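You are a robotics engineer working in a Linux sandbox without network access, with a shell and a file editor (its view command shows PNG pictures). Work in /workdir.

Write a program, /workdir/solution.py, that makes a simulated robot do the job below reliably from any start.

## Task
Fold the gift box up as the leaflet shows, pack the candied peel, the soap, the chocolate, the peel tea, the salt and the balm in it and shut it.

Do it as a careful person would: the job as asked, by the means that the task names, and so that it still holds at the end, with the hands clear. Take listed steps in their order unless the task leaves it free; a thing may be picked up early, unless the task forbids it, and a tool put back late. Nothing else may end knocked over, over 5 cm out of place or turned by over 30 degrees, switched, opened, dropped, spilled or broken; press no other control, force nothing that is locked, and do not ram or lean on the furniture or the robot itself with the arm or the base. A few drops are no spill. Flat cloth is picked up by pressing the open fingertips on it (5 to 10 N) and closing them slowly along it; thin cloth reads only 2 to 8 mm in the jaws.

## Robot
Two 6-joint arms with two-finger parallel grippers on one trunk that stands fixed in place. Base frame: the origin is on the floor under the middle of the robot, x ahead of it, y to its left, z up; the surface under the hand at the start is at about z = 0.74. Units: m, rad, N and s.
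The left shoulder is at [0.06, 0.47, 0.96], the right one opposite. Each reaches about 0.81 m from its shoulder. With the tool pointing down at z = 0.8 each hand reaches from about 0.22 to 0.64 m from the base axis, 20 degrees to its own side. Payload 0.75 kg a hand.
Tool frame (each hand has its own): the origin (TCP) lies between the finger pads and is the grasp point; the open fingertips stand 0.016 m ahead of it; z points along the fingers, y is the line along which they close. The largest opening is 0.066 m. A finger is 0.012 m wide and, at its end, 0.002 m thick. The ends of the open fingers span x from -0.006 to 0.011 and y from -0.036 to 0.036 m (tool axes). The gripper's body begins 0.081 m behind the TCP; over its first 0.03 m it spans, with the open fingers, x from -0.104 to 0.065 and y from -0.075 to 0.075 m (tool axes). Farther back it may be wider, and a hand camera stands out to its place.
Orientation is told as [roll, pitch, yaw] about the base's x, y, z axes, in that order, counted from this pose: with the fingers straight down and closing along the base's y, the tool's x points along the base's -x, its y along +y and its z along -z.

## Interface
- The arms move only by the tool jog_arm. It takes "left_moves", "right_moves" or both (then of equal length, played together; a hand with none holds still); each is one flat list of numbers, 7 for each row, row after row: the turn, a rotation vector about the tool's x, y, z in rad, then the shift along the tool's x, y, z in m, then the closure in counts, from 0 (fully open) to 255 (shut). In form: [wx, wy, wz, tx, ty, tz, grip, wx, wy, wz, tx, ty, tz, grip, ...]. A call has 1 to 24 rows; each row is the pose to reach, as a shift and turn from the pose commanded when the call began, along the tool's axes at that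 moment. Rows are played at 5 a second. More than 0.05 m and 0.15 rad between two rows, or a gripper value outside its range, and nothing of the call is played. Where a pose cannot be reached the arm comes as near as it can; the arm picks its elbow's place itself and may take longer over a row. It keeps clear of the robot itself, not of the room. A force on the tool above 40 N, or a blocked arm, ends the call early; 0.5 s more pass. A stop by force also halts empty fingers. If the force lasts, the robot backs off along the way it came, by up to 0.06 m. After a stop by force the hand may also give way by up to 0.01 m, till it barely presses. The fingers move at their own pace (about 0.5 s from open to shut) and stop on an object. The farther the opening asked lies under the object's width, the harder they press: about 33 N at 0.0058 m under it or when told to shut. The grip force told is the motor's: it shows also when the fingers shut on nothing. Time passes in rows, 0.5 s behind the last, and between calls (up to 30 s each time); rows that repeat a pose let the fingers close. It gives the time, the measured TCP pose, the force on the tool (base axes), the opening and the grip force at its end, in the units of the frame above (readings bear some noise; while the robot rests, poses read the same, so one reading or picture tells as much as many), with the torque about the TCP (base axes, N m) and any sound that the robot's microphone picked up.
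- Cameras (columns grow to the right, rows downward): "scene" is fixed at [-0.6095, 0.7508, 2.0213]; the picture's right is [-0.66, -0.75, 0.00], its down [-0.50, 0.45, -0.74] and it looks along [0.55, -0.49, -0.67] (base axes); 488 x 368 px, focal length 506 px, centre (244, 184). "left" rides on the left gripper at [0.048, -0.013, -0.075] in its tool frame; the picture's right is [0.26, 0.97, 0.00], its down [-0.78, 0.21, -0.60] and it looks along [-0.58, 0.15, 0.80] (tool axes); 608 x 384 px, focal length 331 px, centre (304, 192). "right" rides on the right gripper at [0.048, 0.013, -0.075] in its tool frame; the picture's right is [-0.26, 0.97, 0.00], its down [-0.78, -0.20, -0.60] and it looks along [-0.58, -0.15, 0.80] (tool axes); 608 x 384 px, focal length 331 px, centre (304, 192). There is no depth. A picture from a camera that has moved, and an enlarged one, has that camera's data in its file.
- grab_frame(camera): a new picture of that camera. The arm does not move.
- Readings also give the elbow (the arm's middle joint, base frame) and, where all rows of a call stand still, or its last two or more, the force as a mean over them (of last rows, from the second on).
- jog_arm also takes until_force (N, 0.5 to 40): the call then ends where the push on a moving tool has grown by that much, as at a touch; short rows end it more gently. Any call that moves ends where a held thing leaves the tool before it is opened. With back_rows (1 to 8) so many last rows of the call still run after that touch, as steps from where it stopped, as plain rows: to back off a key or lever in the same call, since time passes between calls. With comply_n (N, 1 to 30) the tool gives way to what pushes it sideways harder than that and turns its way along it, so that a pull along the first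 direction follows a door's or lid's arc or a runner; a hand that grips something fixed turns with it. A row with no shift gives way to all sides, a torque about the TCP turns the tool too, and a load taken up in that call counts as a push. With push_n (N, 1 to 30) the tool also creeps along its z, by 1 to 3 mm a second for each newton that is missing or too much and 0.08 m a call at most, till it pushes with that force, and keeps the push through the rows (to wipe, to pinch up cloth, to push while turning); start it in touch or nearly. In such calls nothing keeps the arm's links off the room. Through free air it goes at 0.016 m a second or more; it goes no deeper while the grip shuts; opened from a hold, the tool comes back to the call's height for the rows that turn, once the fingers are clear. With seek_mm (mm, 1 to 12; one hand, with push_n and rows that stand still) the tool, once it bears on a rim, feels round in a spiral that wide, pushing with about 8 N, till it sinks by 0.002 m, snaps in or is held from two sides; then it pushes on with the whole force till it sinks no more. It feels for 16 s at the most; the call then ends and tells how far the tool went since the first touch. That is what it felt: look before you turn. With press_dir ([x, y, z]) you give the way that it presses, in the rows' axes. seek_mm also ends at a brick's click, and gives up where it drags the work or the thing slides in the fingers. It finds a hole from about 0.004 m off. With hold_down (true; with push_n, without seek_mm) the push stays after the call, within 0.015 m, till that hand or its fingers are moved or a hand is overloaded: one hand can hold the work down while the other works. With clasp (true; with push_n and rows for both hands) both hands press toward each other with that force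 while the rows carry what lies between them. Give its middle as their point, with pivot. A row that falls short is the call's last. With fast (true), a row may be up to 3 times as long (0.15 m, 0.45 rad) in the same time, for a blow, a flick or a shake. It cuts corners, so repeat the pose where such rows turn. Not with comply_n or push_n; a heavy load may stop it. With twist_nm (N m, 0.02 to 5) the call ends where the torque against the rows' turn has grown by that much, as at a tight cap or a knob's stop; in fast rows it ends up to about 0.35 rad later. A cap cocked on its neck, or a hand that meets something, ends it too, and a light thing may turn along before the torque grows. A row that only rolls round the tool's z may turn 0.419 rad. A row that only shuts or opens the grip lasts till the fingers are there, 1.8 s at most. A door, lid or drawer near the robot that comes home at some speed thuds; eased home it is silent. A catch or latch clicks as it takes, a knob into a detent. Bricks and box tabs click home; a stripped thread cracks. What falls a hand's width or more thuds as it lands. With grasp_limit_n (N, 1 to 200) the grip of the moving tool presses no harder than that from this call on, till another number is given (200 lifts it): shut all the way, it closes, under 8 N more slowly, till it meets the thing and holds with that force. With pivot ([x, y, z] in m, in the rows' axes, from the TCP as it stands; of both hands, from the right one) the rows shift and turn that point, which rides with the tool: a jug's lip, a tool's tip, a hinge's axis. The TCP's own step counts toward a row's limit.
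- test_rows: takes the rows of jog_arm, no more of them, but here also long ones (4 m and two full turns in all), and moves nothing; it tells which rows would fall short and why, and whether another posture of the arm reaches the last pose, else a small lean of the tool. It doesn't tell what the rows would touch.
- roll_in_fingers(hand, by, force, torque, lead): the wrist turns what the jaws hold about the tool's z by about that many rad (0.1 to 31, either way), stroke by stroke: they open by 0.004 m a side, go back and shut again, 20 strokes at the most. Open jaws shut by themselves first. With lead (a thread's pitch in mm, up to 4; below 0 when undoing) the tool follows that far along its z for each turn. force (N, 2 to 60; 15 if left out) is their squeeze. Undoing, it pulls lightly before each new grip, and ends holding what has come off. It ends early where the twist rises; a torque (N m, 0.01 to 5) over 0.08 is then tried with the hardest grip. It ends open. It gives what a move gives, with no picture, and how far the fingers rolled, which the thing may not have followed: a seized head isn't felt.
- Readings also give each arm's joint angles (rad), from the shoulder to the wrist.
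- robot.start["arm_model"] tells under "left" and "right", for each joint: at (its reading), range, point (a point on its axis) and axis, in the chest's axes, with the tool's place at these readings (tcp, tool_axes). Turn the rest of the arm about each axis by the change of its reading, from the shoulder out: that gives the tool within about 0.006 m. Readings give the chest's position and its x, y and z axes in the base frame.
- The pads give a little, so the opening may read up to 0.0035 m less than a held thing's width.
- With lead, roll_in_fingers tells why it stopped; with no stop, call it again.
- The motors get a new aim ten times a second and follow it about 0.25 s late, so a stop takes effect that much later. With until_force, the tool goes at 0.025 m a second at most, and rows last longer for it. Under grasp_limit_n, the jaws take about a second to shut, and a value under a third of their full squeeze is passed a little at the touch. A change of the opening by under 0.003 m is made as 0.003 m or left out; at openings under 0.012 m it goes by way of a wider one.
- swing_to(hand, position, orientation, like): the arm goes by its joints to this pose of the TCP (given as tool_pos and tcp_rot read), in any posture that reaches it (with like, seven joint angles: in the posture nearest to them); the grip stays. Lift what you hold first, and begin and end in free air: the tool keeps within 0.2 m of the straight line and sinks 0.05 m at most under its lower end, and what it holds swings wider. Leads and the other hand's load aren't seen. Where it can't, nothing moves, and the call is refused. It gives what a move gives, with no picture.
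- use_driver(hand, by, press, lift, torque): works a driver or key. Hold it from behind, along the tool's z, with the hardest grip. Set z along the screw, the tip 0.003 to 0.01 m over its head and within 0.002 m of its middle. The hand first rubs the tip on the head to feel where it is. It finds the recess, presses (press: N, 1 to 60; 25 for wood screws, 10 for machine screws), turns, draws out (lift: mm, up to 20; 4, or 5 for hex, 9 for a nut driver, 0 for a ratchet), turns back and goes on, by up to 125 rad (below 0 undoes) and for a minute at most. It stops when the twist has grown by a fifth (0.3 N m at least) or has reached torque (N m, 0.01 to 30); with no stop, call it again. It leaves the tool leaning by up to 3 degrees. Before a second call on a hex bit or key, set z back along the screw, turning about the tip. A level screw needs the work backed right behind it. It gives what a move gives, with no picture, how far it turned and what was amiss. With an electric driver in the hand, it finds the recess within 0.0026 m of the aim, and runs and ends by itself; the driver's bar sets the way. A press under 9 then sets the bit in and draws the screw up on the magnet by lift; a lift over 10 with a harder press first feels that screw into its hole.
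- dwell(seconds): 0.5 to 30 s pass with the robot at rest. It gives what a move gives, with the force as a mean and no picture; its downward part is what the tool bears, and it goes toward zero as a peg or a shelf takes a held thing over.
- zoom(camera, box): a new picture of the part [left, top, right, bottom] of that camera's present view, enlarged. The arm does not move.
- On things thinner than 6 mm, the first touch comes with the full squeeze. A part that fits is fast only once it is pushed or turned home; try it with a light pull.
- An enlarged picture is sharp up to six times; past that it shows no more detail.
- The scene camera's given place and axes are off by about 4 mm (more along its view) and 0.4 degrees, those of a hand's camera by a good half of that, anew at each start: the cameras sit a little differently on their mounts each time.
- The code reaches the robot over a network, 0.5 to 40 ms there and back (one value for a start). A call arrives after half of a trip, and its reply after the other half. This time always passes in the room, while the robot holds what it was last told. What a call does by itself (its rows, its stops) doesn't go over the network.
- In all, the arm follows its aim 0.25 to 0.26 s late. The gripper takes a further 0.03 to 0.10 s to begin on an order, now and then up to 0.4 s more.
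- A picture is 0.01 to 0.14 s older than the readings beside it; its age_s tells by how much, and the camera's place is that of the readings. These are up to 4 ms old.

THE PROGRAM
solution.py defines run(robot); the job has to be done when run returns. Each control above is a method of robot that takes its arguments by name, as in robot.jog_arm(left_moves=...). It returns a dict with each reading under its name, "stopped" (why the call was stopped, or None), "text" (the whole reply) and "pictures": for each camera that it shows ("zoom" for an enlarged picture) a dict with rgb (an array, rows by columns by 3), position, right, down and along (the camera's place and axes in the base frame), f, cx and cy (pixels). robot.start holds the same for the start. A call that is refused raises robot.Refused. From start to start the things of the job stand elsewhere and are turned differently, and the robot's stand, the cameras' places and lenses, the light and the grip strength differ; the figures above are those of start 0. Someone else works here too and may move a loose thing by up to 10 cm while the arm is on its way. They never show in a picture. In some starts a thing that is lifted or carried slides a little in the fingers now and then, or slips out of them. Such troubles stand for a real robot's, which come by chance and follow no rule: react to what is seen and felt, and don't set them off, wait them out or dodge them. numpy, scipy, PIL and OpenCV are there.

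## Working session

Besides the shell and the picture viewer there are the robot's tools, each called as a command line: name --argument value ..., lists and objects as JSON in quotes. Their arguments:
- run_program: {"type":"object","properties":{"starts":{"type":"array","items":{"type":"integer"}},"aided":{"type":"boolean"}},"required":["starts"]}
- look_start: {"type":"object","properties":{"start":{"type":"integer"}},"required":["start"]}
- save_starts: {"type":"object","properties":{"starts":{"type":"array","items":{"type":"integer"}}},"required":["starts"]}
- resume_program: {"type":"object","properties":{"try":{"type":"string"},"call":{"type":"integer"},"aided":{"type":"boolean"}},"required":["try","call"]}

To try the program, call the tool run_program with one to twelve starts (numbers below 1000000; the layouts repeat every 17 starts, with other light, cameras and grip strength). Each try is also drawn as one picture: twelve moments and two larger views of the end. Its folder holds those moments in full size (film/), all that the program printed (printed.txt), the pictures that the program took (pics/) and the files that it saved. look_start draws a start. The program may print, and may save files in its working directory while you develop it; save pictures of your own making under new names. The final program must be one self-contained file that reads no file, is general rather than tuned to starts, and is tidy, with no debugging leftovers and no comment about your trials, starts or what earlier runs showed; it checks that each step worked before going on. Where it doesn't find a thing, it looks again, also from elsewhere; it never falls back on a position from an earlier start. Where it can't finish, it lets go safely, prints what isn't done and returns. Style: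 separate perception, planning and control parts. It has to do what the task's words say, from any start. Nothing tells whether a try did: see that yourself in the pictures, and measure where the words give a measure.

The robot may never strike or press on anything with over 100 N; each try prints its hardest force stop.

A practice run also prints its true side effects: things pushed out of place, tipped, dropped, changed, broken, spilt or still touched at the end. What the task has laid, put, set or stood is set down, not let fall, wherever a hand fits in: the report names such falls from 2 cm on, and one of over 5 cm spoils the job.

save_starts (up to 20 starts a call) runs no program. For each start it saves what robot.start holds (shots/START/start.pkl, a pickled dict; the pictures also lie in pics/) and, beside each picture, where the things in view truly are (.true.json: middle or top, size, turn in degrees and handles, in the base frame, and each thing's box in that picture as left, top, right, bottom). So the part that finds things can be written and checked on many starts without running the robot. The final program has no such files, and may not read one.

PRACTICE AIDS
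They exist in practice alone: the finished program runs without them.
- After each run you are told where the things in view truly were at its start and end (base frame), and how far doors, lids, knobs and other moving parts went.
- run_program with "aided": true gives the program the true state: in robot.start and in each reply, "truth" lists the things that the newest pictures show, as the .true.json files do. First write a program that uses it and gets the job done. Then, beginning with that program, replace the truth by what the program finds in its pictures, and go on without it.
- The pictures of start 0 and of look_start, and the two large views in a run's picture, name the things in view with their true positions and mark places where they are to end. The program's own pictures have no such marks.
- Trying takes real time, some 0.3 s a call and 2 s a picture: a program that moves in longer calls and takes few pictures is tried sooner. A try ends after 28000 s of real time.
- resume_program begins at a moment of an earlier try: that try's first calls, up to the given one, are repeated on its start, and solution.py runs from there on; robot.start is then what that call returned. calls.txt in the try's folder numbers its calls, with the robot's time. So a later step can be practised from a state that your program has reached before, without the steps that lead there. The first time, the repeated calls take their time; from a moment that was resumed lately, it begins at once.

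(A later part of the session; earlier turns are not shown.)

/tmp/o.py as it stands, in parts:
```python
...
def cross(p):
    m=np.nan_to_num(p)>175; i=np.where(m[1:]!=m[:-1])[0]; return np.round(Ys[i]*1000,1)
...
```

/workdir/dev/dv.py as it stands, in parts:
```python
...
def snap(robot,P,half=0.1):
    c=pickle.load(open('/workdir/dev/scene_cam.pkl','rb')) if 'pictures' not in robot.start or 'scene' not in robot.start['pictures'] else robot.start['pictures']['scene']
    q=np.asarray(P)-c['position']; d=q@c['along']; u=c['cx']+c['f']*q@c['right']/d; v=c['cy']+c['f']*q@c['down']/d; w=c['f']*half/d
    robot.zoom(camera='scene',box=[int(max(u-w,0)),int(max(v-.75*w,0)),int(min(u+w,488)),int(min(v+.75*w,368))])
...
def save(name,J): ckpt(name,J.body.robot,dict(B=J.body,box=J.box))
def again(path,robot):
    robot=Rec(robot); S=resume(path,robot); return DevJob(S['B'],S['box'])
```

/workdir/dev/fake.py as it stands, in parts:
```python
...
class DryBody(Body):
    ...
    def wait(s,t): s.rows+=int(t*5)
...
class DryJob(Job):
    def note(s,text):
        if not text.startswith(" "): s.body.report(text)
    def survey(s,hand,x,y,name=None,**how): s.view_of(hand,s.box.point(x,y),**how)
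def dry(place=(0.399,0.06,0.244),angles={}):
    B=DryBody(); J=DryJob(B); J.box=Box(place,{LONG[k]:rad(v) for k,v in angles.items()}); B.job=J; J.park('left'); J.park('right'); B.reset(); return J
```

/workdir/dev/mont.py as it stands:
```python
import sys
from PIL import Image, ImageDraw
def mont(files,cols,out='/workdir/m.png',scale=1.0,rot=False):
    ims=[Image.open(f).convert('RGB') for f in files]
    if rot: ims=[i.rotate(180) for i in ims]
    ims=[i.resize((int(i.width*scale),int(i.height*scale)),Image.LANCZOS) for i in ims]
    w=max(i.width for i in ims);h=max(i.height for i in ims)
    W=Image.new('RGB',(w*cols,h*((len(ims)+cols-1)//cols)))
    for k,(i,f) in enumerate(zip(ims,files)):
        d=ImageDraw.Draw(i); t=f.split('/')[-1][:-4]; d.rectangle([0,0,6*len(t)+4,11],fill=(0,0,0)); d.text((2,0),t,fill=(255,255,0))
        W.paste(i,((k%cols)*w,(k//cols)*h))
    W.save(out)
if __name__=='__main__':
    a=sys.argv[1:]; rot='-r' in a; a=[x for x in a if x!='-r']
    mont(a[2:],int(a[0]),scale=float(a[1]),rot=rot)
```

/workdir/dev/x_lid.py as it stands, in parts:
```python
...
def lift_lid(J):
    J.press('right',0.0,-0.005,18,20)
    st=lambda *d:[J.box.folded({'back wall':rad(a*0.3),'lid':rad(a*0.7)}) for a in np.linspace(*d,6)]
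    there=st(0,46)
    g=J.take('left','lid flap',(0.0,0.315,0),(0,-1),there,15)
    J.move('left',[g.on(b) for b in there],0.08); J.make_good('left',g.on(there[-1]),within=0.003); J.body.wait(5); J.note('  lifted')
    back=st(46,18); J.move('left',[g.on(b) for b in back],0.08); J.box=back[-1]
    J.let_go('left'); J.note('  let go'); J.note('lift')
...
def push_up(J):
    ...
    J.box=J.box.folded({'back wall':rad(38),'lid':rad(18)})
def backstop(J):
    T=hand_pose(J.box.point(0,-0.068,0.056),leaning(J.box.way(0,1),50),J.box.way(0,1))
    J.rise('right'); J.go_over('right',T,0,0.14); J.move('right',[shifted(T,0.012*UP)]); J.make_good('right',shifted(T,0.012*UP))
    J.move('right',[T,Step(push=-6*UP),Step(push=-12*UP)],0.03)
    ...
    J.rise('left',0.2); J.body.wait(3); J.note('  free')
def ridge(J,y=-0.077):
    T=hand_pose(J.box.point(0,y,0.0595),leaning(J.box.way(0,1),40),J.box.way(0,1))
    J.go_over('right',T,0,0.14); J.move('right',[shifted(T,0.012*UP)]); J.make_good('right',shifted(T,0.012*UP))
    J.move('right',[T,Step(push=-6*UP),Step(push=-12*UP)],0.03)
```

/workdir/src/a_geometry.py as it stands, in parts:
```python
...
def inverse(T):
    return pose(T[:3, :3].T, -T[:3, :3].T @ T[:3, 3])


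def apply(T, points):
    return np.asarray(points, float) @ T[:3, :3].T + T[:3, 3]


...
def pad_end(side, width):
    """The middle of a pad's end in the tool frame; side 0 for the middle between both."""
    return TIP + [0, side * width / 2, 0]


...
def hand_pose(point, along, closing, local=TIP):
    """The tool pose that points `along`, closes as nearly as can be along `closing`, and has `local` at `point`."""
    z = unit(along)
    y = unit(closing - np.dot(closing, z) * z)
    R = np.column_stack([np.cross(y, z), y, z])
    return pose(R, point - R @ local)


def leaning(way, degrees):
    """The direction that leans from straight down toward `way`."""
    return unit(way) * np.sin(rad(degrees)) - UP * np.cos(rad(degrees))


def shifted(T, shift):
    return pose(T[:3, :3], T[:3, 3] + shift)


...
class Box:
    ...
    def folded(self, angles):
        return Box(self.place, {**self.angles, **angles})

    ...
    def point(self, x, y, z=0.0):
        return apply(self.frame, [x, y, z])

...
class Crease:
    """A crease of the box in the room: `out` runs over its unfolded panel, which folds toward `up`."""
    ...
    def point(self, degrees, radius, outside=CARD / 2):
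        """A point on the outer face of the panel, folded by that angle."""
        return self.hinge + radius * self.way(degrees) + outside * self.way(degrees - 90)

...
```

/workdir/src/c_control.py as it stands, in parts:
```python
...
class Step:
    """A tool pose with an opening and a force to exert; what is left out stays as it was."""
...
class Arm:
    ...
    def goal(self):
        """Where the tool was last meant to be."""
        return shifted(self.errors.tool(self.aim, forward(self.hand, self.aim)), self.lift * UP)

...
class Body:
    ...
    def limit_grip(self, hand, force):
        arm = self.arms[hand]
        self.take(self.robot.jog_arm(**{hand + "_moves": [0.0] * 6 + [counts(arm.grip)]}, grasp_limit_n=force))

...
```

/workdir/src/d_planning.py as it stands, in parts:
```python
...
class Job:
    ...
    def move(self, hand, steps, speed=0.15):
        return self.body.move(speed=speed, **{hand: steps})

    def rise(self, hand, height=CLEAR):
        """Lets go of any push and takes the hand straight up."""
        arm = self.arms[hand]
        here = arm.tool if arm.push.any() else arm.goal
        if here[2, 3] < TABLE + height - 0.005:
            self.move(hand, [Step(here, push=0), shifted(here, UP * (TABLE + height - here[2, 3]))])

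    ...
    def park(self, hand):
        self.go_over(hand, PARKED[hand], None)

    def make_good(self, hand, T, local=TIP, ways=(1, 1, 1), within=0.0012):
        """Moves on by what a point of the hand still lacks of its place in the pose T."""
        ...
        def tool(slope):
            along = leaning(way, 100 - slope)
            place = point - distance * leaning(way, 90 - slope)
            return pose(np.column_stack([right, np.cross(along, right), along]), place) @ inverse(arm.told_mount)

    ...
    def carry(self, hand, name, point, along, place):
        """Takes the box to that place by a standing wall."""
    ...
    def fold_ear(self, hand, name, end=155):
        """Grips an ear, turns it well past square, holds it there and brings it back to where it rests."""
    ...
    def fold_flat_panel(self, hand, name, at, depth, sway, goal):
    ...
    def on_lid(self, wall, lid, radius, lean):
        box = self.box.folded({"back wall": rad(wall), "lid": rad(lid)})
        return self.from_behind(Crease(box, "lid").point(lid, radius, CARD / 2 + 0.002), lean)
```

View /workdir/m.png

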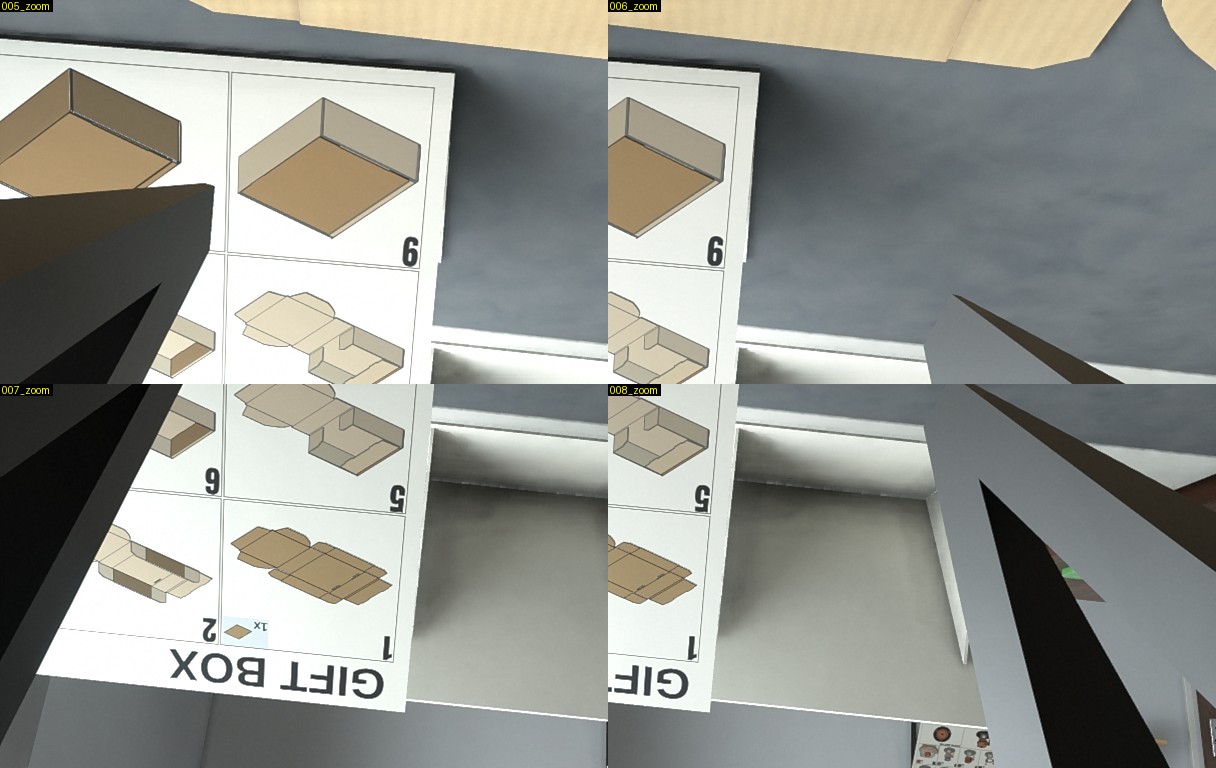

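```bash
cd /workdir; ls runs/004_start7/pics/*zoom.png | wc -l; python3 dev/mont.py 4 0.6 runs/004_start7/pics/*_zoom.png
```

```text
20
```

View /workdir/m.png

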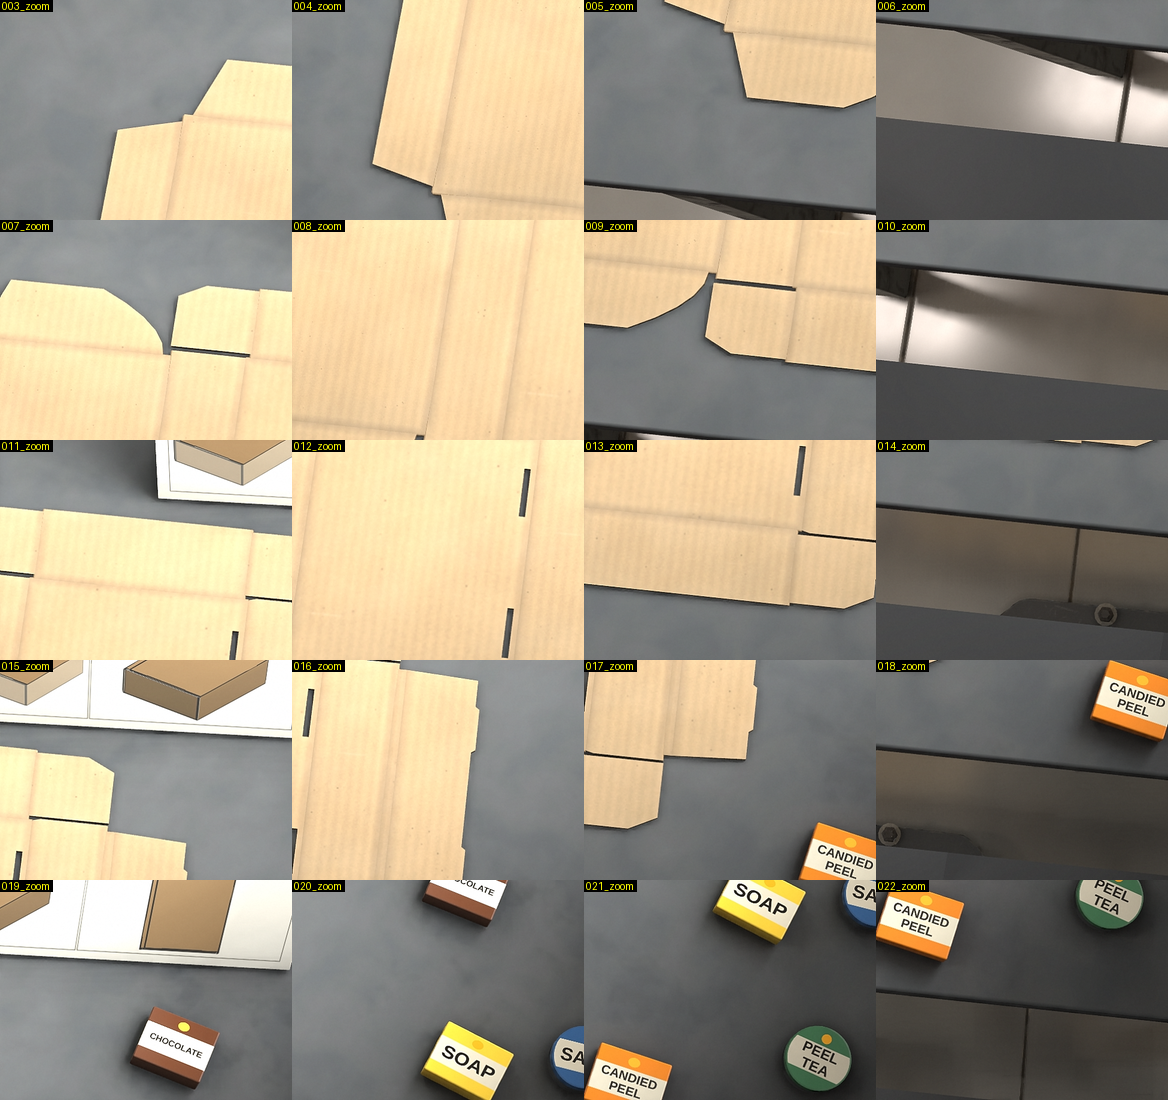

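```bash
cd /workdir
cat runs/050_start11/solution.py; cat runs/053_start11/solution.py; grep -v '^\[.*\]   ' runs/050_start11/printed.txt | cut -c1-200 | tail -22; grep 'held' runs/050_start11/printed.txt | cut -c1-250
```

```text
import sys; sys.path.insert(0,'/workdir/dev')
from dv import *
def run(robot):
    J=again('046_start11/latched',robot); J.watch='left'; J.cheat=True; J.verbose=False
    L,R=J.arms['left'],J.arms['right']; B=J.body; Z=vec(0,0,0)
    J.press('left',0,0.02,14,35); J.drag_to(vec(0.41,0.06,J.box.place[2]),['left']); J.survey('left',0,0.15)
    J.fold_flat_panel('left','left lid wing',0.016,0.047,Z,80); save('lw',J)
    J.fold_flat_panel('left','right lid wing',0.016,0.047,vec(0,0.2,0),80); save('rw',J)
    J.fold_flat_panel('left','lid flap',0.0,0.0462,Z,80); save('flap',J)
    snap(B.robot,J.box.point(0,0.12,0.03),0.22)
import sys; sys.path.insert(0,'/workdir/dev')
from x_lid import *
def run(robot):
    J=again('050_start11/flap',robot); J.watch='left'; J.cheat=True
    L,R=J.arms['left'],J.arms['right']; B=J.body
    J.box=J.box.folded({'wall top':rad(78),'inner wall':rad(101),'front wall':rad(89.6)})
    J.carry('left','left side',(-0.13,0.03,0),(1,0),vec(0.37,0.02,0)); J.survey('left',0,0.1); J.note('carried'); J.park('left')
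    save('carried',J)
    lift_lid(J); push_up(J); snap(B.robot,J.box.point(0,0.08,0.05),0.22); save('bw',J)
  STOP 733 stopped in row 2 (left hand): the force on the tool passed its limit at 40 N (the readings are from after the stop); the commanded pose is now the measured one
   cheat left lid wing -3 0.2
[753] left lid wing 27: (414.8,67.9,4.6) RS=90 LS=89 RBE=77 LBE=75 RFE=90 LFE=90 FW=91 WT=75 IW=98 sh=0.99 | box [0.417, 0.07, 0.742] y5 t0 LS=88.8 RBE=75.1 LBE=75.6
  STOP 766 stopped in row 2 (left hand): the force on the tool passed its limit at 40 N (the readings are from after the stop); the commanded pose is now the measured one
   cheat left lid wing 4 8.5
[785] left lid wing 27: (415.9,67.6,4.6) RS=90 LS=89 RBE=77 LBE=75 RFE=90 LFE=90 FW=90 WT=68 IW=99 LW=8 sh=0.94 | box [0.417, 0.069, 0.742] y5 t0 LS=88.8 RBE=75.1 LBE=75.6 LW=8.5
[802] left lid wing 34: (415.9,67.2,4.5) RS=89 LS=89 RBE=77 LBE=75 RFE=90 LFE=90 FW=91 WT=63 IW=101 LW=38 sh=0.99 | box [0.417, 0.069, 0.742] y5 t0 LS=88.8 RBE=75.1 LBE=75.6 LW=35.1
   cheat left lid wing 80 90.0
[821] left lid wing 95: (418.8,65.5,4.1) RS=90 LS=89 RBE=77 LBE=75 RFE=90 LFE=90 FW=91 WT=60 IW=102 LW=90 sh=1.00 | box [0.42, 0.067, 0.742] y4 t0 LS=88.8 RBE=75.1 LBE=75.6 LW=90
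CKPT lw 821
[843] right lid wing 27: (419.6,64.4,4.6) RS=90 LS=89 RBE=78 LBE=75 RFE=90 LFE=90 FW=91 WT=60 IW=102 RW=2 LW=92 sh=0.96 | box [0.42, 0.067, 0.742] y5 t0 LS=88.8 RBE=75.1 LBE=75.6 RW=3.2 LW=90
[869] right lid wing 27: (414.8,62.0,6.8) RS=90 LS=88 RBE=78 LBE=74 RFE=90 LFE=90 FW=91 WT=60 IW=102 RW=15 LW=92 sh=0.95 | box [0.415, 0.064, 0.742] y7 t0 RS=88.7 RBE=75.1 LBE=75.6 RW=16.8 LW=89.9
   cheat right lid wing 28 38.0
   cheat right back ear 78 75.1
[887] right lid wing 39: (412.9,61.3,7.5) RS=90 LS=88 RBE=75 LBE=74 RFE=90 LFE=90 FW=91 WT=60 IW=102 RW=38 LW=92 sh=0.98 | box [0.413, 0.064, 0.742] y7 t0 LS=88.7 RBE=75.1 LBE=75.6 RW=38 LW=89.8
[906] right lid wing 94: (411.5,60.5,7.7) RS=90 LS=88 RBE=75 LBE=74 RFE=90 LFE=90 FW=91 WT=59 IW=103 RW=92 LW=92 sh=0.97 | box [0.412, 0.063, 0.742] y8 t0 LS=88.7 RBE=75.1 LBE=75.6 RW=90.3 LW=89.8
CKPT rw 906
[933] lid flap 27: (412.3,59.9,7.5) RS=89 LS=88 RBE=76 LBE=74 RFE=90 LFE=90 FW=92 WT=60 IW=103 RW=91 LW=92 FLAP=25 sh=0.93 | box [0.413, 0.062, 0.742] y8 t0 LS=88.7 RBE=75.1 LBE=75.6 RW=90.3 LW=89.8 F
[951] lid flap 50: (412.8,60.0,7.5) RS=90 LS=88 RBE=76 LBE=74 RFE=90 LFE=90 FW=92 WT=60 IW=104 RW=91 LW=89 FLAP=58 sh=0.89 | box [0.413, 0.063, 0.742] y8 t0 LS=88.7 RBE=75.1 LBE=75.6 RW=90.3 LW=89.8 F
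[971] lid flap 98: (413.4,58.9,7.5) RS=89 LS=88 RBE=76 LBE=74 RFE=90 LFE=90 FW=92 WT=60 IW=104 RW=91 LW=89 FLAP=94 sh=0.92 | box [0.415, 0.061, 0.742] y8 t0 LS=88.7 RBE=75.1 LBE=75.6 RW=90.3 LW=89.8 F
CKPT flap 971
```

```bash
cd /workdir; python3 - <<'E'
s=open('dev/x_lid.py').read()
a=s.index('def backstop(J)'); b=s.index('def ridge(J')
s=s[:a]+'''def straddle(J,w,l,clear=0.0,r=0.045):
    box=J.box.folded({'back wall':rad(w),'lid':rad(l)})
    up=Crease(box,'lid').point(l,r); low=Crease(box,'back wall').point(w,0.036,CARD/2+clear)
    span=low-up; gap=min(np.linalg.norm(span),OPEN)
    return Step(hand_pose(up,np.cross(span,J.box.way(1,0))*np.sign(np.cross(span,J.box.way(1,0))@J.box.way(0,-1)),span,pad_end(-1,gap)),gap)
def close(J):
    J.move('left',[J.on_lid(w,l,0.048,72) for w,l in ((55,20),(75,24),(90,28))],0.05)
    J.move('left',[straddle(J,90,30,0.006),straddle(J,90,45,0.004),straddle(J,90,62,0.002)],0.04)
    S=straddle(J,90,62,0.002); J.make_good('left',S.tool,within=0.003,ways=(0,1,1))
    J.note('  half'); save('half',J)
def on_flap(J,l,f,a=0.03,off=0.0):
    box=J.box.folded({'back wall':rad(88),'lid':rad(l),'lid flap':rad(f)})
    return hand_pose(Crease(box,'lid flap').point(f,a,CARD/2+0.001+off),leaning(J.box.way(0,1),60),J.box.way(0,1))
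def shut(J):
    R=J.arms['right']; L=J.arms['left']; f0=np.degrees(J.box.angles['lid flap'])
    J.move('right',[Step(R.tool,push=0),shifted(R.tool,J.box.way(0,-0.004,0.006)),shifted(R.tool,J.box.way(0,-0.06,0.01)),on_flap(J,62,f0,off=0.03)],0.06); J.note('  off ridge')
    J.move('right',[on_flap(J,62,f0,off=0.004)],0.05)
    for l,f,p in ((64,80,3),(68,98,5),(73,104,5),(78,102,5)):
        T=on_flap(J,l,f); S=straddle(J,88,l-2)
        J.body.move(speed=0.03,right=[Step(T,push=J.box.way(0,p))],left=[Step(S.tool,S.width,J.box.way(0,-p,-2))])
        J.make_good('left',S.tool,pad_end(1,S.width),within=0.002,ways=(0,1,0)); J.make_good('right',T,within=0.002,ways=(0,1,1))
        J.watch='right'; J.note(f'  tuck {l} {f}'); J.watch='left'
    save('tucked',J)
    top=lambda l,off:hand_pose(Crease(J.box.folded({'back wall':rad(88),'lid':rad(l)}),'lid').point(l,0.135,CARD/2+off),leaning(J.box.way(0,1),40),J.box.way(0,1))
    J.body.move(speed=0.05,right=[Step(R.tool,push=0),shifted(R.tool,J.box.way(0,-0.012,0.003)),shifted(R.tool,J.box.way(0,-0.016,0.05)),top(76,0.015)],left=[Step(L.tool,push=-2*UP)]); J.note('  over')
    J.move('right',[top(84,0.001),top(92,0.001)],0.03); J.make_good('right',top(92,0.001),ways=(0,0,1)); J.note('  down')
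    J.move('left',[Step(L.tool,push=0),shifted(L.tool,J.box.way(0,0.03,0.03))],0.05); J.note('  left off'); save('down',J)
    J.move('right',[top(92,0.004),top(92,0.03)],0.02); J.note('  right off')
    for t in (3,10,30):
        J.body.wait(t); J.note(f'  wait {t}')
'''+s[b:]
open('dev/x_lid.py','w').write(s)
E
cat > solution.py <<'E'
import sys; sys.path.insert(0,'/workdir/dev')
from x_lid import *
def run(robot):
    J=again('050_start11/rw',robot); J.watch='left'; J.cheat=True; J.verbose=False
    L,R=J.arms['left'],J.arms['right']; B=J.body; Z=vec(0,0,0)
    J.fold_flat_panel('left','lid flap',0.0,0.0462,Z,45)
    J.box=J.box.folded({'wall top':rad(78),'inner wall':rad(101),'front wall':rad(89.6)})
    J.carry('left','left side',(-0.13,0.03,0),(1,0),vec(0.37,0.02,0)); J.survey('left',0,0.1); J.note('carried')
    ridge(J)
    for n in ('left back ear','right back ear'): J.fold_ear('left',n)
    J.rise('right'); J.park('right'); J.survey('left',0,0.06); J.note('ears'); save('ears',J)
    lift_lid(J); push_up(J); save('bw',J); J.verbose=True; J.both=True
    J.rise('right'); ridge(J); close(J); shut(J); snap(B.robot,J.box.point(0,0.0,0.05),0.16)
E
cat > dev/t1.py <<'E'
import sys; sys.path.insert(0,'/workdir/dev')
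from fake import *
import x_lid
from x_lid import *
x_lid.save=lambda *a:None
A=dict(RS=89,LS=89,RBE=88,LBE=88,RFE=90,LFE=90,FW=90,WT=78,IW=101,RW=90,LW=90,FLAP=58)
J=dry((0.37,0.02,0.0),A)
lift_lid(J); push_up(J); J.rise('right'); ridge(J); J.note('ridge'); close(J); J.note('close'); shut(J); J.note('shut')
E
python3 dev/t1.py
```

```text
lift                   hands=175 table=66 stand=110 leaf=162 box=14 bend=1.05 q1=0.86 q5=0.79 q4=0.66 q3=0.98 rows 105
push                   hands=60 table=20 stand=118 leaf=156 box=1 bend=1.89 q1=0.68 q5=1.29 q4=0.82 q3=1.84 rows 183
ridge                  hands=236 table=68 stand=121 leaf=162 box=14 bend=1.02 q1=0.86 q5=0.81 q4=0.56 q3=1.14 rows 200
close                  hands=253 table=36 stand=123 leaf=161 box=1 bend=1.73 q1=0.63 q5=1.22 q4=0.61 q3=1.89 rows 221
shut                   hands=87 table=47 stand=123 leaf=164 box=1 bend=1.49 q1=0.65 q5=0.92 q4=0.55 q3=1.80 rows 504
```

resume_program --try "050_start11" --call 906 --aided true

```text
start 11: the program ran to its end; ended at 1660 s after 212 calls; force stops 2, the hardest at 40 N; side effects: gift box lid is still touched; picture: runs/059_start11/film.png
truly, at the start (base frame, m): gift box middle [0.399, 0.06, 0.741], turned 14.0 degrees; candied peel middle [0.353, -0.23, 0.749], turned -71.0 degrees; gift box inside top [0.398, 0.061, 0.743], turned 14.0 degrees; soap middle [0.479, -0.242, 0.749], turned -123.0 degrees; chocolate middle [0.572, -0.156, 0.748], turned -77.0 degrees; peel tea middle [0.299, -0.372, 0.749], turned -97.0 degrees; salt middle [0.419, -0.365, 0.749], turned -114.0 degrees; balm middle [0.607, -0.331, 0.748], turned -76.0 degrees; gift box left side middle [0.278, 0.029, 0.741], turned to 0.0 degrees (shut 90.0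, open 0.0); gift box left front ear middle [0.305, -0.075, 0.741], turned to -0.0 degrees (shut 90.0, open 0.0); gift box left back ear middle [0.252, 0.133, 0.741], turned to 0.0 degrees (shut 90.0, open 0.0); gift box front wall middle [0.426, -0.046, 0.741], turned to -0.0 degrees (shut 90.0, open 0.0); gift box wall top middle [0.433, -0.076, 0.741], turned to -0.0 degrees (shut 90.0, open 0.0); gift box back wall middle [0.372, 0.166, 0.741], turned to -0.0 degrees (shut 90.0, open 0.0); gift box inner wall middle [0.441, -0.106, 0.741], turned to -0.0 degrees (shut 90.0, open 0.0); gift box left lid wing middle [0.236, 0.242, 0.741], turned to 0.0 degrees (shut 90.0, open 0.0)
truly, at the end (base frame, m): gift box middle [0.373, -0.007, 0.742], turned 1.0 degrees; candied peel middle [0.353, -0.23, 0.749], turned -71.0 degrees; gift box inside top [0.373, -0.006, 0.743], turned 1.0 degrees; salt middle [0.419, -0.365, 0.749], turned -114.0 degrees; balm middle [0.607, -0.331, 0.748], turned -76.0 degrees; gift box lid middle [0.372, 0.09, 0.862], turned to 45.3 degrees (shut 90.0, open 0.0); gift box wall top middle [0.374, -0.086, 0.797], turned to 77.9 degrees (shut 90.0, open 0.0); gift box inner wall middle [0.374, -0.082, 0.771], turned to 101.2 degrees (shut 90.0, open 0.0); gift box front wall middle [0.374, -0.089, 0.769], turned to 89.6 degrees (shut 90.0, open 0.0); gift box back wall middle [0.372, 0.09, 0.765], turned to 56.2 degrees (shut 90.0, open 0.0); gift box right lid wing middle [0.465, 0.069, 0.861], turned to 90.0 degrees (shut 90.0, open 0.0); gift box left lid wing middle [0.281, 0.067, 0.861], turned to 89.7 degrees (shut 90.0, open 0.0); gift box lid flap middle [0.373, 0.052, 0.942], turned to 65.9 degrees (shut 90.0, open 0.0); gift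 box right back ear middle [0.44, 0.072, 0.77], turned to 88.8 degrees (shut 90.0, open 0.0); gift box right side middle [0.471, -0.006, 0.769], turned to 88.9 degrees (shut 90.0, open 0.0); gift box left back ear middle [0.305, 0.071, 0.77], turned to 89.1 degrees (shut 90.0, open 0.0)
truly, parts that move: gift box left side turns from 90 (shut) to 0 (open) degrees: 0 at the start, 0 to 137.2 on the way, 89 at the end; gift box left front ear turns from 90 (shut) to 0 (open) degrees: -0 at the start, -4.6 to 136.1 on the way, 89.6 at the end; gift box left back ear turns from 90 (shut) to 0 (open) degrees: 0 at the start, -4.5 to 152.9 on the way, 89.1 at the end; gift box front wall turns from 90 (shut) to 0 (open) degrees: -0 at the start, -4.1 to 92.7 on the way, 89.6 at the end; gift box wall top turns from 90 (shut) to 0 (open) degrees: -0 at the start, -0.2 to 79.6 on the way, 77.9 at the end; gift box back wall turns from 90 (shut) to 0 (open) degrees: -0 at the start, -1.6 to 90.5 on the way, 56.2 at the end; gift box inner wall turns from 90 (shut) to 0 (open) degrees: -0 at the start, -1.3 to 123.9 on the way, 101.2 at the end; gift box left lid wing turns from 90 (shut) to 0 (open) degrees: 0 at the start, 0 to 152.8 on the way, 89.7 at the end
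8.1 IW=101 FLAP=53.1
[1036] push: (369.5,21.7,-0.5) RS=90 LS=89 RBE=87 LBE=86 RFE=90 LFE=90 FW=91 WT=76 IW=101 BW=5 LID=13 RW=92 LW=90 FLAP=53 sh=0.95 | box [0.371, 0.024, 0.741] y0 t0 RS=88.9 RFE=89.6 FW=89.6 WT=78 IW=101 BW=35.5 LID=11.6 RW=90.3
CKPT bw 1036
[1051]   half: w=59.0 sq=0 F=16 e=[4.5 2.4 2.1] | box [0.37, 0.024, 0.741] y-1 t0 RS=88.9 LS=89 RBE=90.2 RFE=89.7 FW=90.1 WT=78 IW=101.1 BW=90.5 LID=59.6 LW=89.8 FLAP=52.7
CKPT half 1051
[1055]   off ridge: w=59.4 sq=1 F=10 e=[4.6 0.5 2.7] | box [0.37, 0.021, 0.741] y-1 t0 RS=88.9 LS=89 FW=89.6 WT=78 IW=101.1 BW=90.5 LID=59.3 RW=90.3 LW=89.8 FLAP=51.6
[1062]   tuck 64 80: w=0.0 sq=0 F=5 e=[-1.4  3.7  1.9] | box [0.366, 0.025, 0.741] y-1 t0 LS=89 FW=89.6 WT=78 IW=101.1 BW=88 LID=66.9 RW=90.3 LW=89.8 FLAP=73.9
[1069]   tuck 68 98: w=0.0 sq=0 F=7 e=[-1.8  3.3  0.6] | box [0.367, 0.023, 0.742] y0 t0 LS=89 FW=89.6 WT=78 IW=101.1 BW=85.5 LID=72 LW=89.8 FLAP=93.9
[1077]   tuck 73 104: w=0.0 sq=0 F=3 e=[-5.2  5.1  4.2] | box [0.368, 0.021, 0.741] y0 t0 RS=88.9 LS=89 FW=89.6 WT=78 IW=101.1 BW=85.6 LID=72.4 LW=89.7 FLAP=103.8
[1086]   tuck 78 102: w=0.0 sq=0 F=9 e=[-6.6  5.   0.6] | box [0.366, 0.022, 0.741] y0 t0 LS=89 FW=89.6 WT=78 IW=101.1 BW=85.5 LID=71.7 RW=90 LW=89.7 FLAP=93.6
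CKPT tucked 1086
[1090]   over: w=54.0 sq=1 F=12 e=[ 5.6 -2.4 14.6] | box [0.374, 0.012, 0.741] y2 t0 LS=89 FW=89.6 WT=78 IW=101.1 BW=90.4 LID=43.2 RW=90 LW=89.7 FLAP=117
[1097]   down: w=54.0 sq=1 F=9 e=[ 5.5 -2.  12. ] | box [0.373, 0.012, 0.741] y1 t0 RS=88.9 LS=89 RBE=89.1 FW=89.6 WT=78 IW=101.1 BW=82.8 LID=57.6 RW=90 LW=89.7 FLAP=86.2
[1101]   left off: w=53.6 sq=0 F=9 e=[ 0.2 -0.7  0.9] | box [0.373, -0.007, 0.742] y1 t0 RS=88.9 LS=89 RBE=88.8 FW=89.6 WT=78 IW=101.1 BW=56.3 LID=45.4 RW=90 LW=89.7 FLAP=65.9
CKPT down 1101
[1105]   right off: w=53.6 sq=0 F=9 e=[-0.  -0.7  0.9] | box [0.373, -0.007, 0.742] y1 t0 RS=88.9 RBE=88.8 LBE=89.1 FW=89.6 WT=78 IW=101.1 BW=56.2 LID=45.4 RW=90 LW=89.7 FLAP=65.9
[1109]   wait 3: w=53.6 sq=0 F=10 e=[-0.  -0.6  0.9] | box [0.373, -0.007, 0.742] y1 t0 RS=88.9 RBE=88.8 LBE=89.1 FW=89.6 WT=78 IW=101.1 BW=56.2 LID=45.4 RW=90 LW=89.7 FLAP=65.9
[1113]   wait 10: w=53.6 sq=0 F=10 e=[-0.  -0.6  0.9] | box [0.373, -0.007, 0.742] y1 t0 RS=88.9 RBE=88.8 LBE=89.1 FW=89.6 WT=78 IW=101.1 BW=56.2 LID=45.4 RW=90 LW=89.7 FLAP=65.9
[1117]   wait 30: w=53.6 sq=0 F=10 e=[-0.  -0.6  0.9] | box [0.373, -0.007, 0.742] y1 t0 RS=88.9 RBE=88.8 LBE=89.1 FW=89.6 WT=77.9 IW=101.2 BW=56.2 LID=45.3 RW=90 LW=89.7 FLAP=65.9
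```

```bash
cd /workdir
ls runs/059_start11/pics | grep png | tail -38 | tr '\n' ' '
```

```text
1119_right.png 1120_scene.png 1125_right.png 1126_left.png 1127_scene.png 1132_right.png 1133_left.png 1134_scene.png 1140_right.png 1141_left.png 1142_scene.png 1149_right.png 1150_left.png 1151_scene.png 1153_left.png 1154_right.png 1155_scene.png 1160_left.png 1161_right.png 1162_scene.png 1164_left.png 1165_right.png 1166_scene.png 1168_left.png 1169_right.png 1170_scene.png 1172_left.png 1173_right.png 1174_scene.png 1176_left.png 1177_right.png 1178_scene.png 1180_left.png 1181_right.png 1182_scene.png 1183_zoom.png 968_left.png 995_left.png 
```

```bash
cd /workdir; python3 dev/mont.py 3 0.8 runs/059_start11/pics/{1119_right,1125_right,1140_right,1149_right,1141_left,1142_scene}.png
```

```text
(no output)
```

View /workdir/m.png

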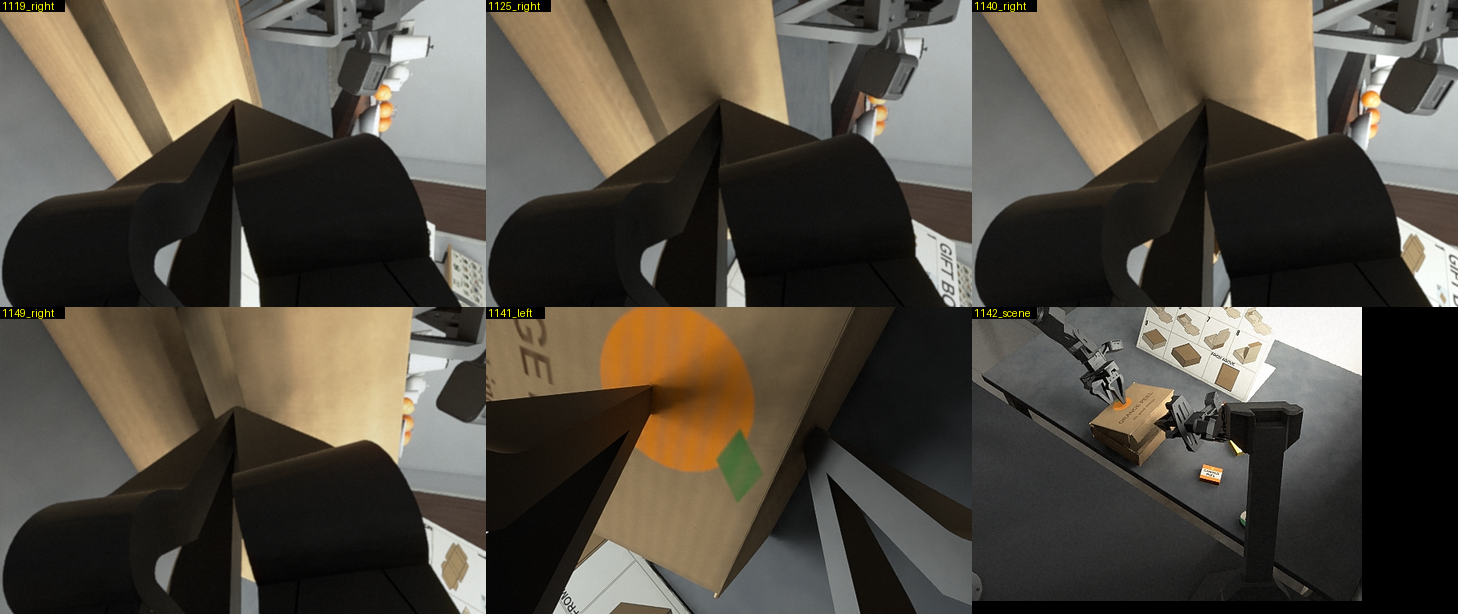

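```bash
cd /workdir; python3 - <<'E'
s=open('dev/x_lid.py').read()
a=s.index('    for l,f,p in'); b=s.index("    save('tucked',J)")
s=s[:a]+'''    for l,f,p in ((63,80,2),(67,100,3),(72,104,3),(77,102,3),(81,98,3)):
        T=on_flap(J,l,f); S=straddle(J,88,l)
        J.body.move(speed=0.03,right=[Step(T,push=J.box.way(0,p))],left=[Step(S.tool,S.width,J.box.way(0,-p,-5))])
        J.make_good('left',S.tool,pad_end(-1,L.width),within=0.0015,ways=(0,0.5,1)); J.make_good('right',T,within=0.002,ways=(0,1,1))
        print('   L',apply(inverse(J.box.frame),apply(L.tool,pad_end(-1,L.width)))*1000,apply(inverse(J.box.frame),apply(S.tool,pad_end(-1,S.width)))*1000,L.width,L.squeeze)
        J.watch='right'; J.note(f'  tuck {l} {f}'); J.watch='left'
'''+s[b:]
s=s.replace("def on_flap(J,l,f,a=0.03,off=0.0)","def on_flap(J,l,f,a=0.02,off=0.0)")
s=s.replace("left=[Step(L.tool,push=-2*UP)]","left=[Step(push=-5*UP)]")
open('dev/x_lid.py','w').write(s)
E
cat > solution.py <<'E'
import sys; sys.path.insert(0,'/workdir/dev')
from x_lid import *
def run(robot):
    J=again('059_start11/half',robot); J.watch='left'; J.cheat=True; J.both=True
    L,R=J.arms['left'],J.arms['right']; B=J.body; Z=vec(0,0,0)
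    B.limit_grip('left',200); shut(J); snap(B.robot,J.box.point(0,0.0,0.05),0.16)
E
```

```text
(no output)
```

resume_program --try "059_start11" --call 1051 --aided true

```text
start 11: the program ran to its end; ended at 1669 s after 82 calls; force stops 0; side effects: gift box lid is still touched; picture: runs/060_start11/film.png
truly, at the start (base frame, m): gift box middle [0.399, 0.06, 0.741], turned 14.0 degrees; candied peel middle [0.353, -0.23, 0.749], turned -71.0 degrees; gift box inside top [0.398, 0.061, 0.743], turned 14.0 degrees; soap middle [0.479, -0.242, 0.749], turned -123.0 degrees; chocolate middle [0.572, -0.156, 0.748], turned -77.0 degrees; peel tea middle [0.299, -0.372, 0.749], turned -97.0 degrees; salt middle [0.419, -0.365, 0.749], turned -114.0 degrees; balm middle [0.607, -0.331, 0.748], turned -76.0 degrees; gift box left side middle [0.278, 0.029, 0.741], turned to 0.0 degrees (shut 90.0, open 0.0); gift box left front ear middle [0.305, -0.075, 0.741], turned to -0.0 degrees (shut 90.0, open 0.0); gift box left back ear middle [0.252, 0.133, 0.741], turned to 0.0 degrees (shut 90.0, open 0.0); gift box front wall middle [0.426, -0.046, 0.741], turned to -0.0 degrees (shut 90.0, open 0.0); gift box wall top middle [0.433, -0.076, 0.741], turned to -0.0 degrees (shut 90.0, open 0.0); gift box back wall middle [0.372, 0.166, 0.741], turned to -0.0 degrees (shut 90.0, open 0.0); gift box inner wall middle [0.441, -0.106, 0.741], turned to -0.0 degrees (shut 90.0, open 0.0); gift box left lid wing middle [0.236, 0.242, 0.741], turned to 0.0 degrees (shut 90.0, open 0.0)
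truly, at the end (base frame, m): gift box middle [0.37, 0.022, 0.742], turned 2.0 degrees; candied peel middle [0.353, -0.23, 0.749], turned -71.0 degrees; salt middle [0.419, -0.365, 0.749], turned -114.0 degrees; balm middle [0.607, -0.331, 0.748], turned -76.0 degrees; gift box lid flap middle [0.373, -0.065, 0.836], turned to -5.1 degrees (shut 90.0, open 0.0); gift box wall top middle [0.373, -0.057, 0.797], turned to 77.8 degrees (shut 90.0, open 0.0); gift box inner wall middle [0.373, -0.053, 0.771], turned to 101.3 degrees (shut 90.0, open 0.0); gift box back wall middle [0.367, 0.105, 0.769], turned to 86.7 degrees (shut 90.0, open 0.0); gift box lid middle [0.37, 0.032, 0.813], turned to 80.8 degrees (shut 90.0, open 0.0); gift box front wall middle [0.373, -0.06, 0.769], turned to 89.6 degrees (shut 90.0, open 0.0); gift box left front ear middle [0.305, -0.059, 0.769], turned to 89.6 degrees (shut 90.0, open 0.0); gift box left lid wing middle [0.278, 0.02, 0.793], turned to 89.0 degrees (shut 90.0, open 0.0); gift box right side middle [0.467, 0.025, 0.769], turned to 89.3 degrees (shut 90.0, open 0.0); gift box left side middle [0.273, 0.018, 0.769], turned to 89.3 degrees (shut 90.0, open 0.0); gift box leaflet middle [0.728, 0.028, 0.873], turned -91.0 degrees
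truly, parts that move: gift box left side turns from 90 (shut) to 0 (open) degrees: 0 at the start, 0 to 89.3 on the way, 89.3 at the end; gift box left front ear turns from 90 (shut) to 0 (open) degrees: -0 at the start, -0 to 89.6 on the way, 89.6 at the end; gift box left back ear turns from 90 (shut) to 0 (open) degrees: 0 at the start, 0 to 152.9 on the way, 90.3 at the end; gift box front wall turns from 90 (shut) to 0 (open) degrees: -0 at the start, -0 to 90.4 on the way, 89.6 at the end; gift box wall top turns from 90 (shut) to 0 (open) degrees: -0 at the start, -0 to 78.1 on the way, 77.8 at the end; gift box back wall turns from 90 (shut) to 0 (open) degrees: -0 at the start, -1.6 to 90.5 on the way, 86.7 at the end; gift box inner wall turns from 90 (shut) to 0 (open) degrees: -0 at the start, -0 to 101.3 on the way, 101.3 at the end; gift box left lid wing turns from 90 (shut) to 0 (open) degrees: 0 at the start, 0 to 89.8 on the way, 89 at the end
[1056]   off ridge: w=59.4 sq=0 F=8 e=[4.7 0.5 2.8] | box [0.37, 0.021, 0.741] y-1 t0 LS=89 FW=89.6 WT=77.9 IW=101.1 BW=90.5 LID=59.2 LW=89.8 FLAP=52.2
   L [-3.7 46.  79.2] [ 0.  44.8 78.3] 0.0592 0.1
[1066]   tuck 63 80: w=0.0 sq=0 F=4 e=[-2.6  3.1  0.9] | box [0.364, 0.029, 0.741] y0 t0 LS=89 FW=89.6 WT=77.9 BW=90.4 LID=65.4 RW=90.3 LW=89.8 FLAP=54.8
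   L [ 1.  45.8 73.5] [ 0.  43.2 75.6] 0.0571 1.9
[1074]   tuck 67 100: w=0.0 sq=1 F=11 e=[2.2 0.1 1. ] | box [0.369, 0.027, 0.742] y1 t0 LS=89 FW=89.6 WT=77.9 BW=85.7 LID=73.4 RW=90.2 LW=89.8 FLAP=73
   L [ 0.8 43.7 70.6] [ 0.  41.6 72. ] 0.0571 1.5
[1082]   tuck 72 104: w=0.0 sq=1 F=5 e=[ 2.5 -0.4  1. ] | box [0.369, 0.028, 0.742] y1 t0 LS=89 FW=89.6 WT=77.9 BW=86.3 LID=77.6 LW=89.4 FLAP=74.9
   L [ 1.2 43.  66.7] [ 0.  40.3 68.3] 0.0554 2.9
[1091]   tuck 77 102: w=0.0 sq=1 F=12 e=[ 2.9 -3.2 -0.5] | box [0.369, 0.029, 0.742] y1 t0 RS=88.9 LS=89 FW=89.6 BW=86.9 LID=82.8 LW=89.3 FLAP=65.2
   L [ 2.1 42.6 63.4] [ 0.  39.5 65.2] 0.0561 4.6
[1101]   tuck 81 98: w=0.0 sq=0 F=18 e=[ 5.2 -2.9  4.9] | box [0.371, 0.031, 0.742] y1 t0 RS=88.9 LS=89 FW=90.4 BW=87.2 LID=86.2 LW=89.3 FLAP=52.7
CKPT tucked 1101
[1105]   over: w=54.2 sq=0 F=5 e=[-1.1  3.2 -5.4] | box [0.369, 0.022, 0.741] y2 t0 LS=89 FW=89.6 WT=77.8 BW=87 LID=78.1 RW=89.5 LW=89.3 FLAP=52.4
[1112]   down: w=54.6 sq=1 F=5 e=[-0.3  4.2 -5.5] | box [0.371, 0.024, 0.741] y2 t0 RS=89.2 LS=89.2 FW=89.6 WT=77.8 BW=87.6 LID=92.1 RW=89.2 LW=89 FLAP=-29
[1116]   left off: w=54.2 sq=0 F=10 e=[ 1.2 -0.9  0.3] | RS=89.3 LS=89.3 FW=89.6 BW=87.6 LID=92.3 RW=89.2 LW=89 FLAP=-33.3
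CKPT down 1116
[1120]   right off: w=54.2 sq=0 F=8 e=[ 1.  -0.7  0.2] | box [0.37, 0.022, 0.742] y2 t0 RS=89.3 LS=89.3 FW=89.6 WT=77.8 BW=86.7 LID=80.9 RW=89.2 LW=89 FLAP=-5.1
[1124]   wait 3: w=54.2 sq=0 F=10 e=[ 1.  -0.7  0.2] | box [0.37, 0.022, 0.742] y2 t0 RS=89.3 LS=89.3 FW=89.6 WT=77.8 BW=86.7 LID=80.9 RW=89.2 LW=89 FLAP=-5.1
[1128]   wait 10: w=54.2 sq=0 F=10 e=[ 1.  -0.7  0.2] | box [0.37, 0.022, 0.742] y2 t0 RS=89.3 LS=89.3 FW=89.6 WT=77.8 BW=86.7 LID=80.9 RW=89.2 LW=89 FLAP=-5.1
[1132]   wait 30: w=54.2 sq=0 F=11 e=[ 0.9 -0.7  0.2] | box [0.37, 0.022, 0.742] y2 t0 RS=89.3 LS=89.3 FW=89.6 WT=77.8 BW=86.7 LID=80.8 LW=89 FLAP=-5.1
```

```bash
cd /workdir
python3 - <<'E'
s=open('dev/x_lid.py').read()
a=s.index('def straddle(J'); b=s.index('def ridge(J')
s=s[:a]+'''def fork(J,rear,front,fixed=1):
    span=rear-front; gap=min(np.linalg.norm(span),OPEN)
    return Step(hand_pose(rear if fixed>0 else front,np.cross(span,J.box.way(1,0)),span,pad_end(fixed,gap)),gap)
def straddle(J,w,l,clear=0.0,r=0.05):
    box=J.box.folded({'back wall':rad(w),'lid':rad(l)})
    return fork(J,Crease(box,'back wall').point(w,0.044,CARD/2+clear),Crease(box,'lid').point(l,r),-1)
def close(J):
    J.move('left',[J.on_lid(w,l,0.048,72) for w,l in ((55,20),(75,24),(90,28))],0.05)
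    J.move('left',[straddle(J,90,30,0.006),straddle(J,90,45,0.003),straddle(J,90,62,0.0)],0.04)
    S=straddle(J,90,62,0.0); J.make_good('left',S.tool,pad_end(-1,S.width),within=0.002,ways=(0,1,1))
    J.note('  half'); save('half',J)
def tucker(J,l,f,off=0.0,a=0.03):
    box=J.box.folded({'back wall':rad(90),'lid':rad(l),'lid flap':rad(f)})
    return fork(J,Crease(box,'lid').point(l,0.127),Crease(box,'lid flap').point(f,a,CARD/2+off))
def sync(J):
    L=J.arms['left']; y=apply(inverse(J.box.frame),apply(L.tool,pad_end(1,L.width)))[1]-HALF_Y-CARD/2
    J.box=Box(J.box.place+np.r_[J.box.way(0,y)[:2],0],J.box.angles); print('   shift',round(y*1000,1))
def shut(J,peak=106):
    R=J.arms['right']; L=J.arms['left']; f0=np.degrees(J.box.angles['lid flap'])
    S=tucker(J,62,f0,0.004)
    J.move('right',[Step(R.tool,push=0),shifted(R.tool,J.box.way(0,-0.004,0.006)),shifted(R.tool,J.box.way(0,-0.06,0.01)),Step(shifted(R.tool,J.box.way(0,-0.07,0.09)),S.width)],0.08)
    J.move('left',[shifted(L.goal,J.box.way(0,-0.003))],0.03); J.note('  off ridge'); sync(J); J.watch='right'
    S=tucker(J,62,f0,0.004); J.move('right',[shifted(S.tool,0.035*UP)]); J.make_good('right',shifted(S.tool,0.035*UP),within=0.002)
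    J.move('right',[shifted(R.goal,-0.035*UP)],0.05); J.note('  on lid')
    for l,f in ((64,80),(66,peak)):
        S=tucker(J,l,f); J.body.move(speed=0.03,right=[Step(S.tool,S.width,J.box.way(0,3))],left=[Step(push=J.box.way(0,-3))])
        sync(J); S=tucker(J,l,f); J.make_good('right',S.tool,pad_end(-1,S.width),within=0.0015,ways=(0,1,1)); J.note(f'  tuck {l} {f}')
    lack=R.goal[:3,3]-S.tool[:3,3]
    J.move('right',[Step(shifted(T.tool,lack),T.width) for T in (tucker(J,71,peak),tucker(J,76,peak-4))],0.03); J.note('  in'); save('tucked',J)
    def press(l):
        p=Crease(J.box.folded({'back wall':rad(90),'lid':rad(l)}),'lid').point(l,0.127)
        return Step(hand_pose(p,leaning(J.box.way(0,1),20),J.box.way(0,1),pad_end(1,0.06)),0.06)
    J.body.move(speed=0.03,right=[Step(press(76).tool,0.06,0),press(84),press(91)],left=[Step(push=0)])
    J.make_good('right',press(91).tool,pad_end(1,0.06),ways=(0,0,1)); J.note('  down')
    J.move('left',[shifted(L.tool,J.box.way(0,0.03,0.03))],0.05); J.note('  left off'); save('down',J)
    J.move('right',[shifted(R.goal,0.005*UP),shifted(R.goal,0.04*UP)],0.02); J.note('  right off')
    for t in (3,10,30):
        J.body.wait(t); J.note(f'  wait {t}')
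'''+s[b:]
open('dev/x_lid.py','w').write(s)
E
cat > solution.py <<'E'
import sys; sys.path.insert(0,'/workdir/dev')
from x_lid import *
def run(robot):
    J=again('059_start11/bw',robot); J.watch='left'; J.cheat=True; J.both=True
    L,R=J.arms['left'],J.arms['right']; B=J.body; Z=vec(0,0,0)
    B.limit_grip('left',200); B.limit_grip('right',200); J.rise('right'); ridge(J); close(J); shut(J); snap(B.robot,J.box.point(0,0.0,0.05),0.16)
E
python3 dev/t1.py
```

```text
lift                   hands=175 table=66 stand=110 leaf=162 box=14 bend=1.05 q1=0.86 q5=0.79 q4=0.66 q3=0.98 rows 105
push                   hands=60 table=20 stand=118 leaf=156 box=1 bend=1.89 q1=0.68 q5=1.29 q4=0.82 q3=1.84 rows 183
ridge                  hands=236 table=68 stand=121 leaf=162 box=14 bend=1.02 q1=0.86 q5=0.81 q4=0.56 q3=1.14 rows 200
close                  hands=241 table=36 stand=123 leaf=161 box=1 bend=1.68 q1=0.63 q5=1.22 q4=0.57 q3=1.89 rows 221
   shift -3.0
   shift 0.0
   shift -0.0
shut                   hands=51 table=87 stand=123 leaf=174 box=1 bend=0.83 q1=0.72 q5=0.94 q4=0.56 q3=1.18 rows 504
```

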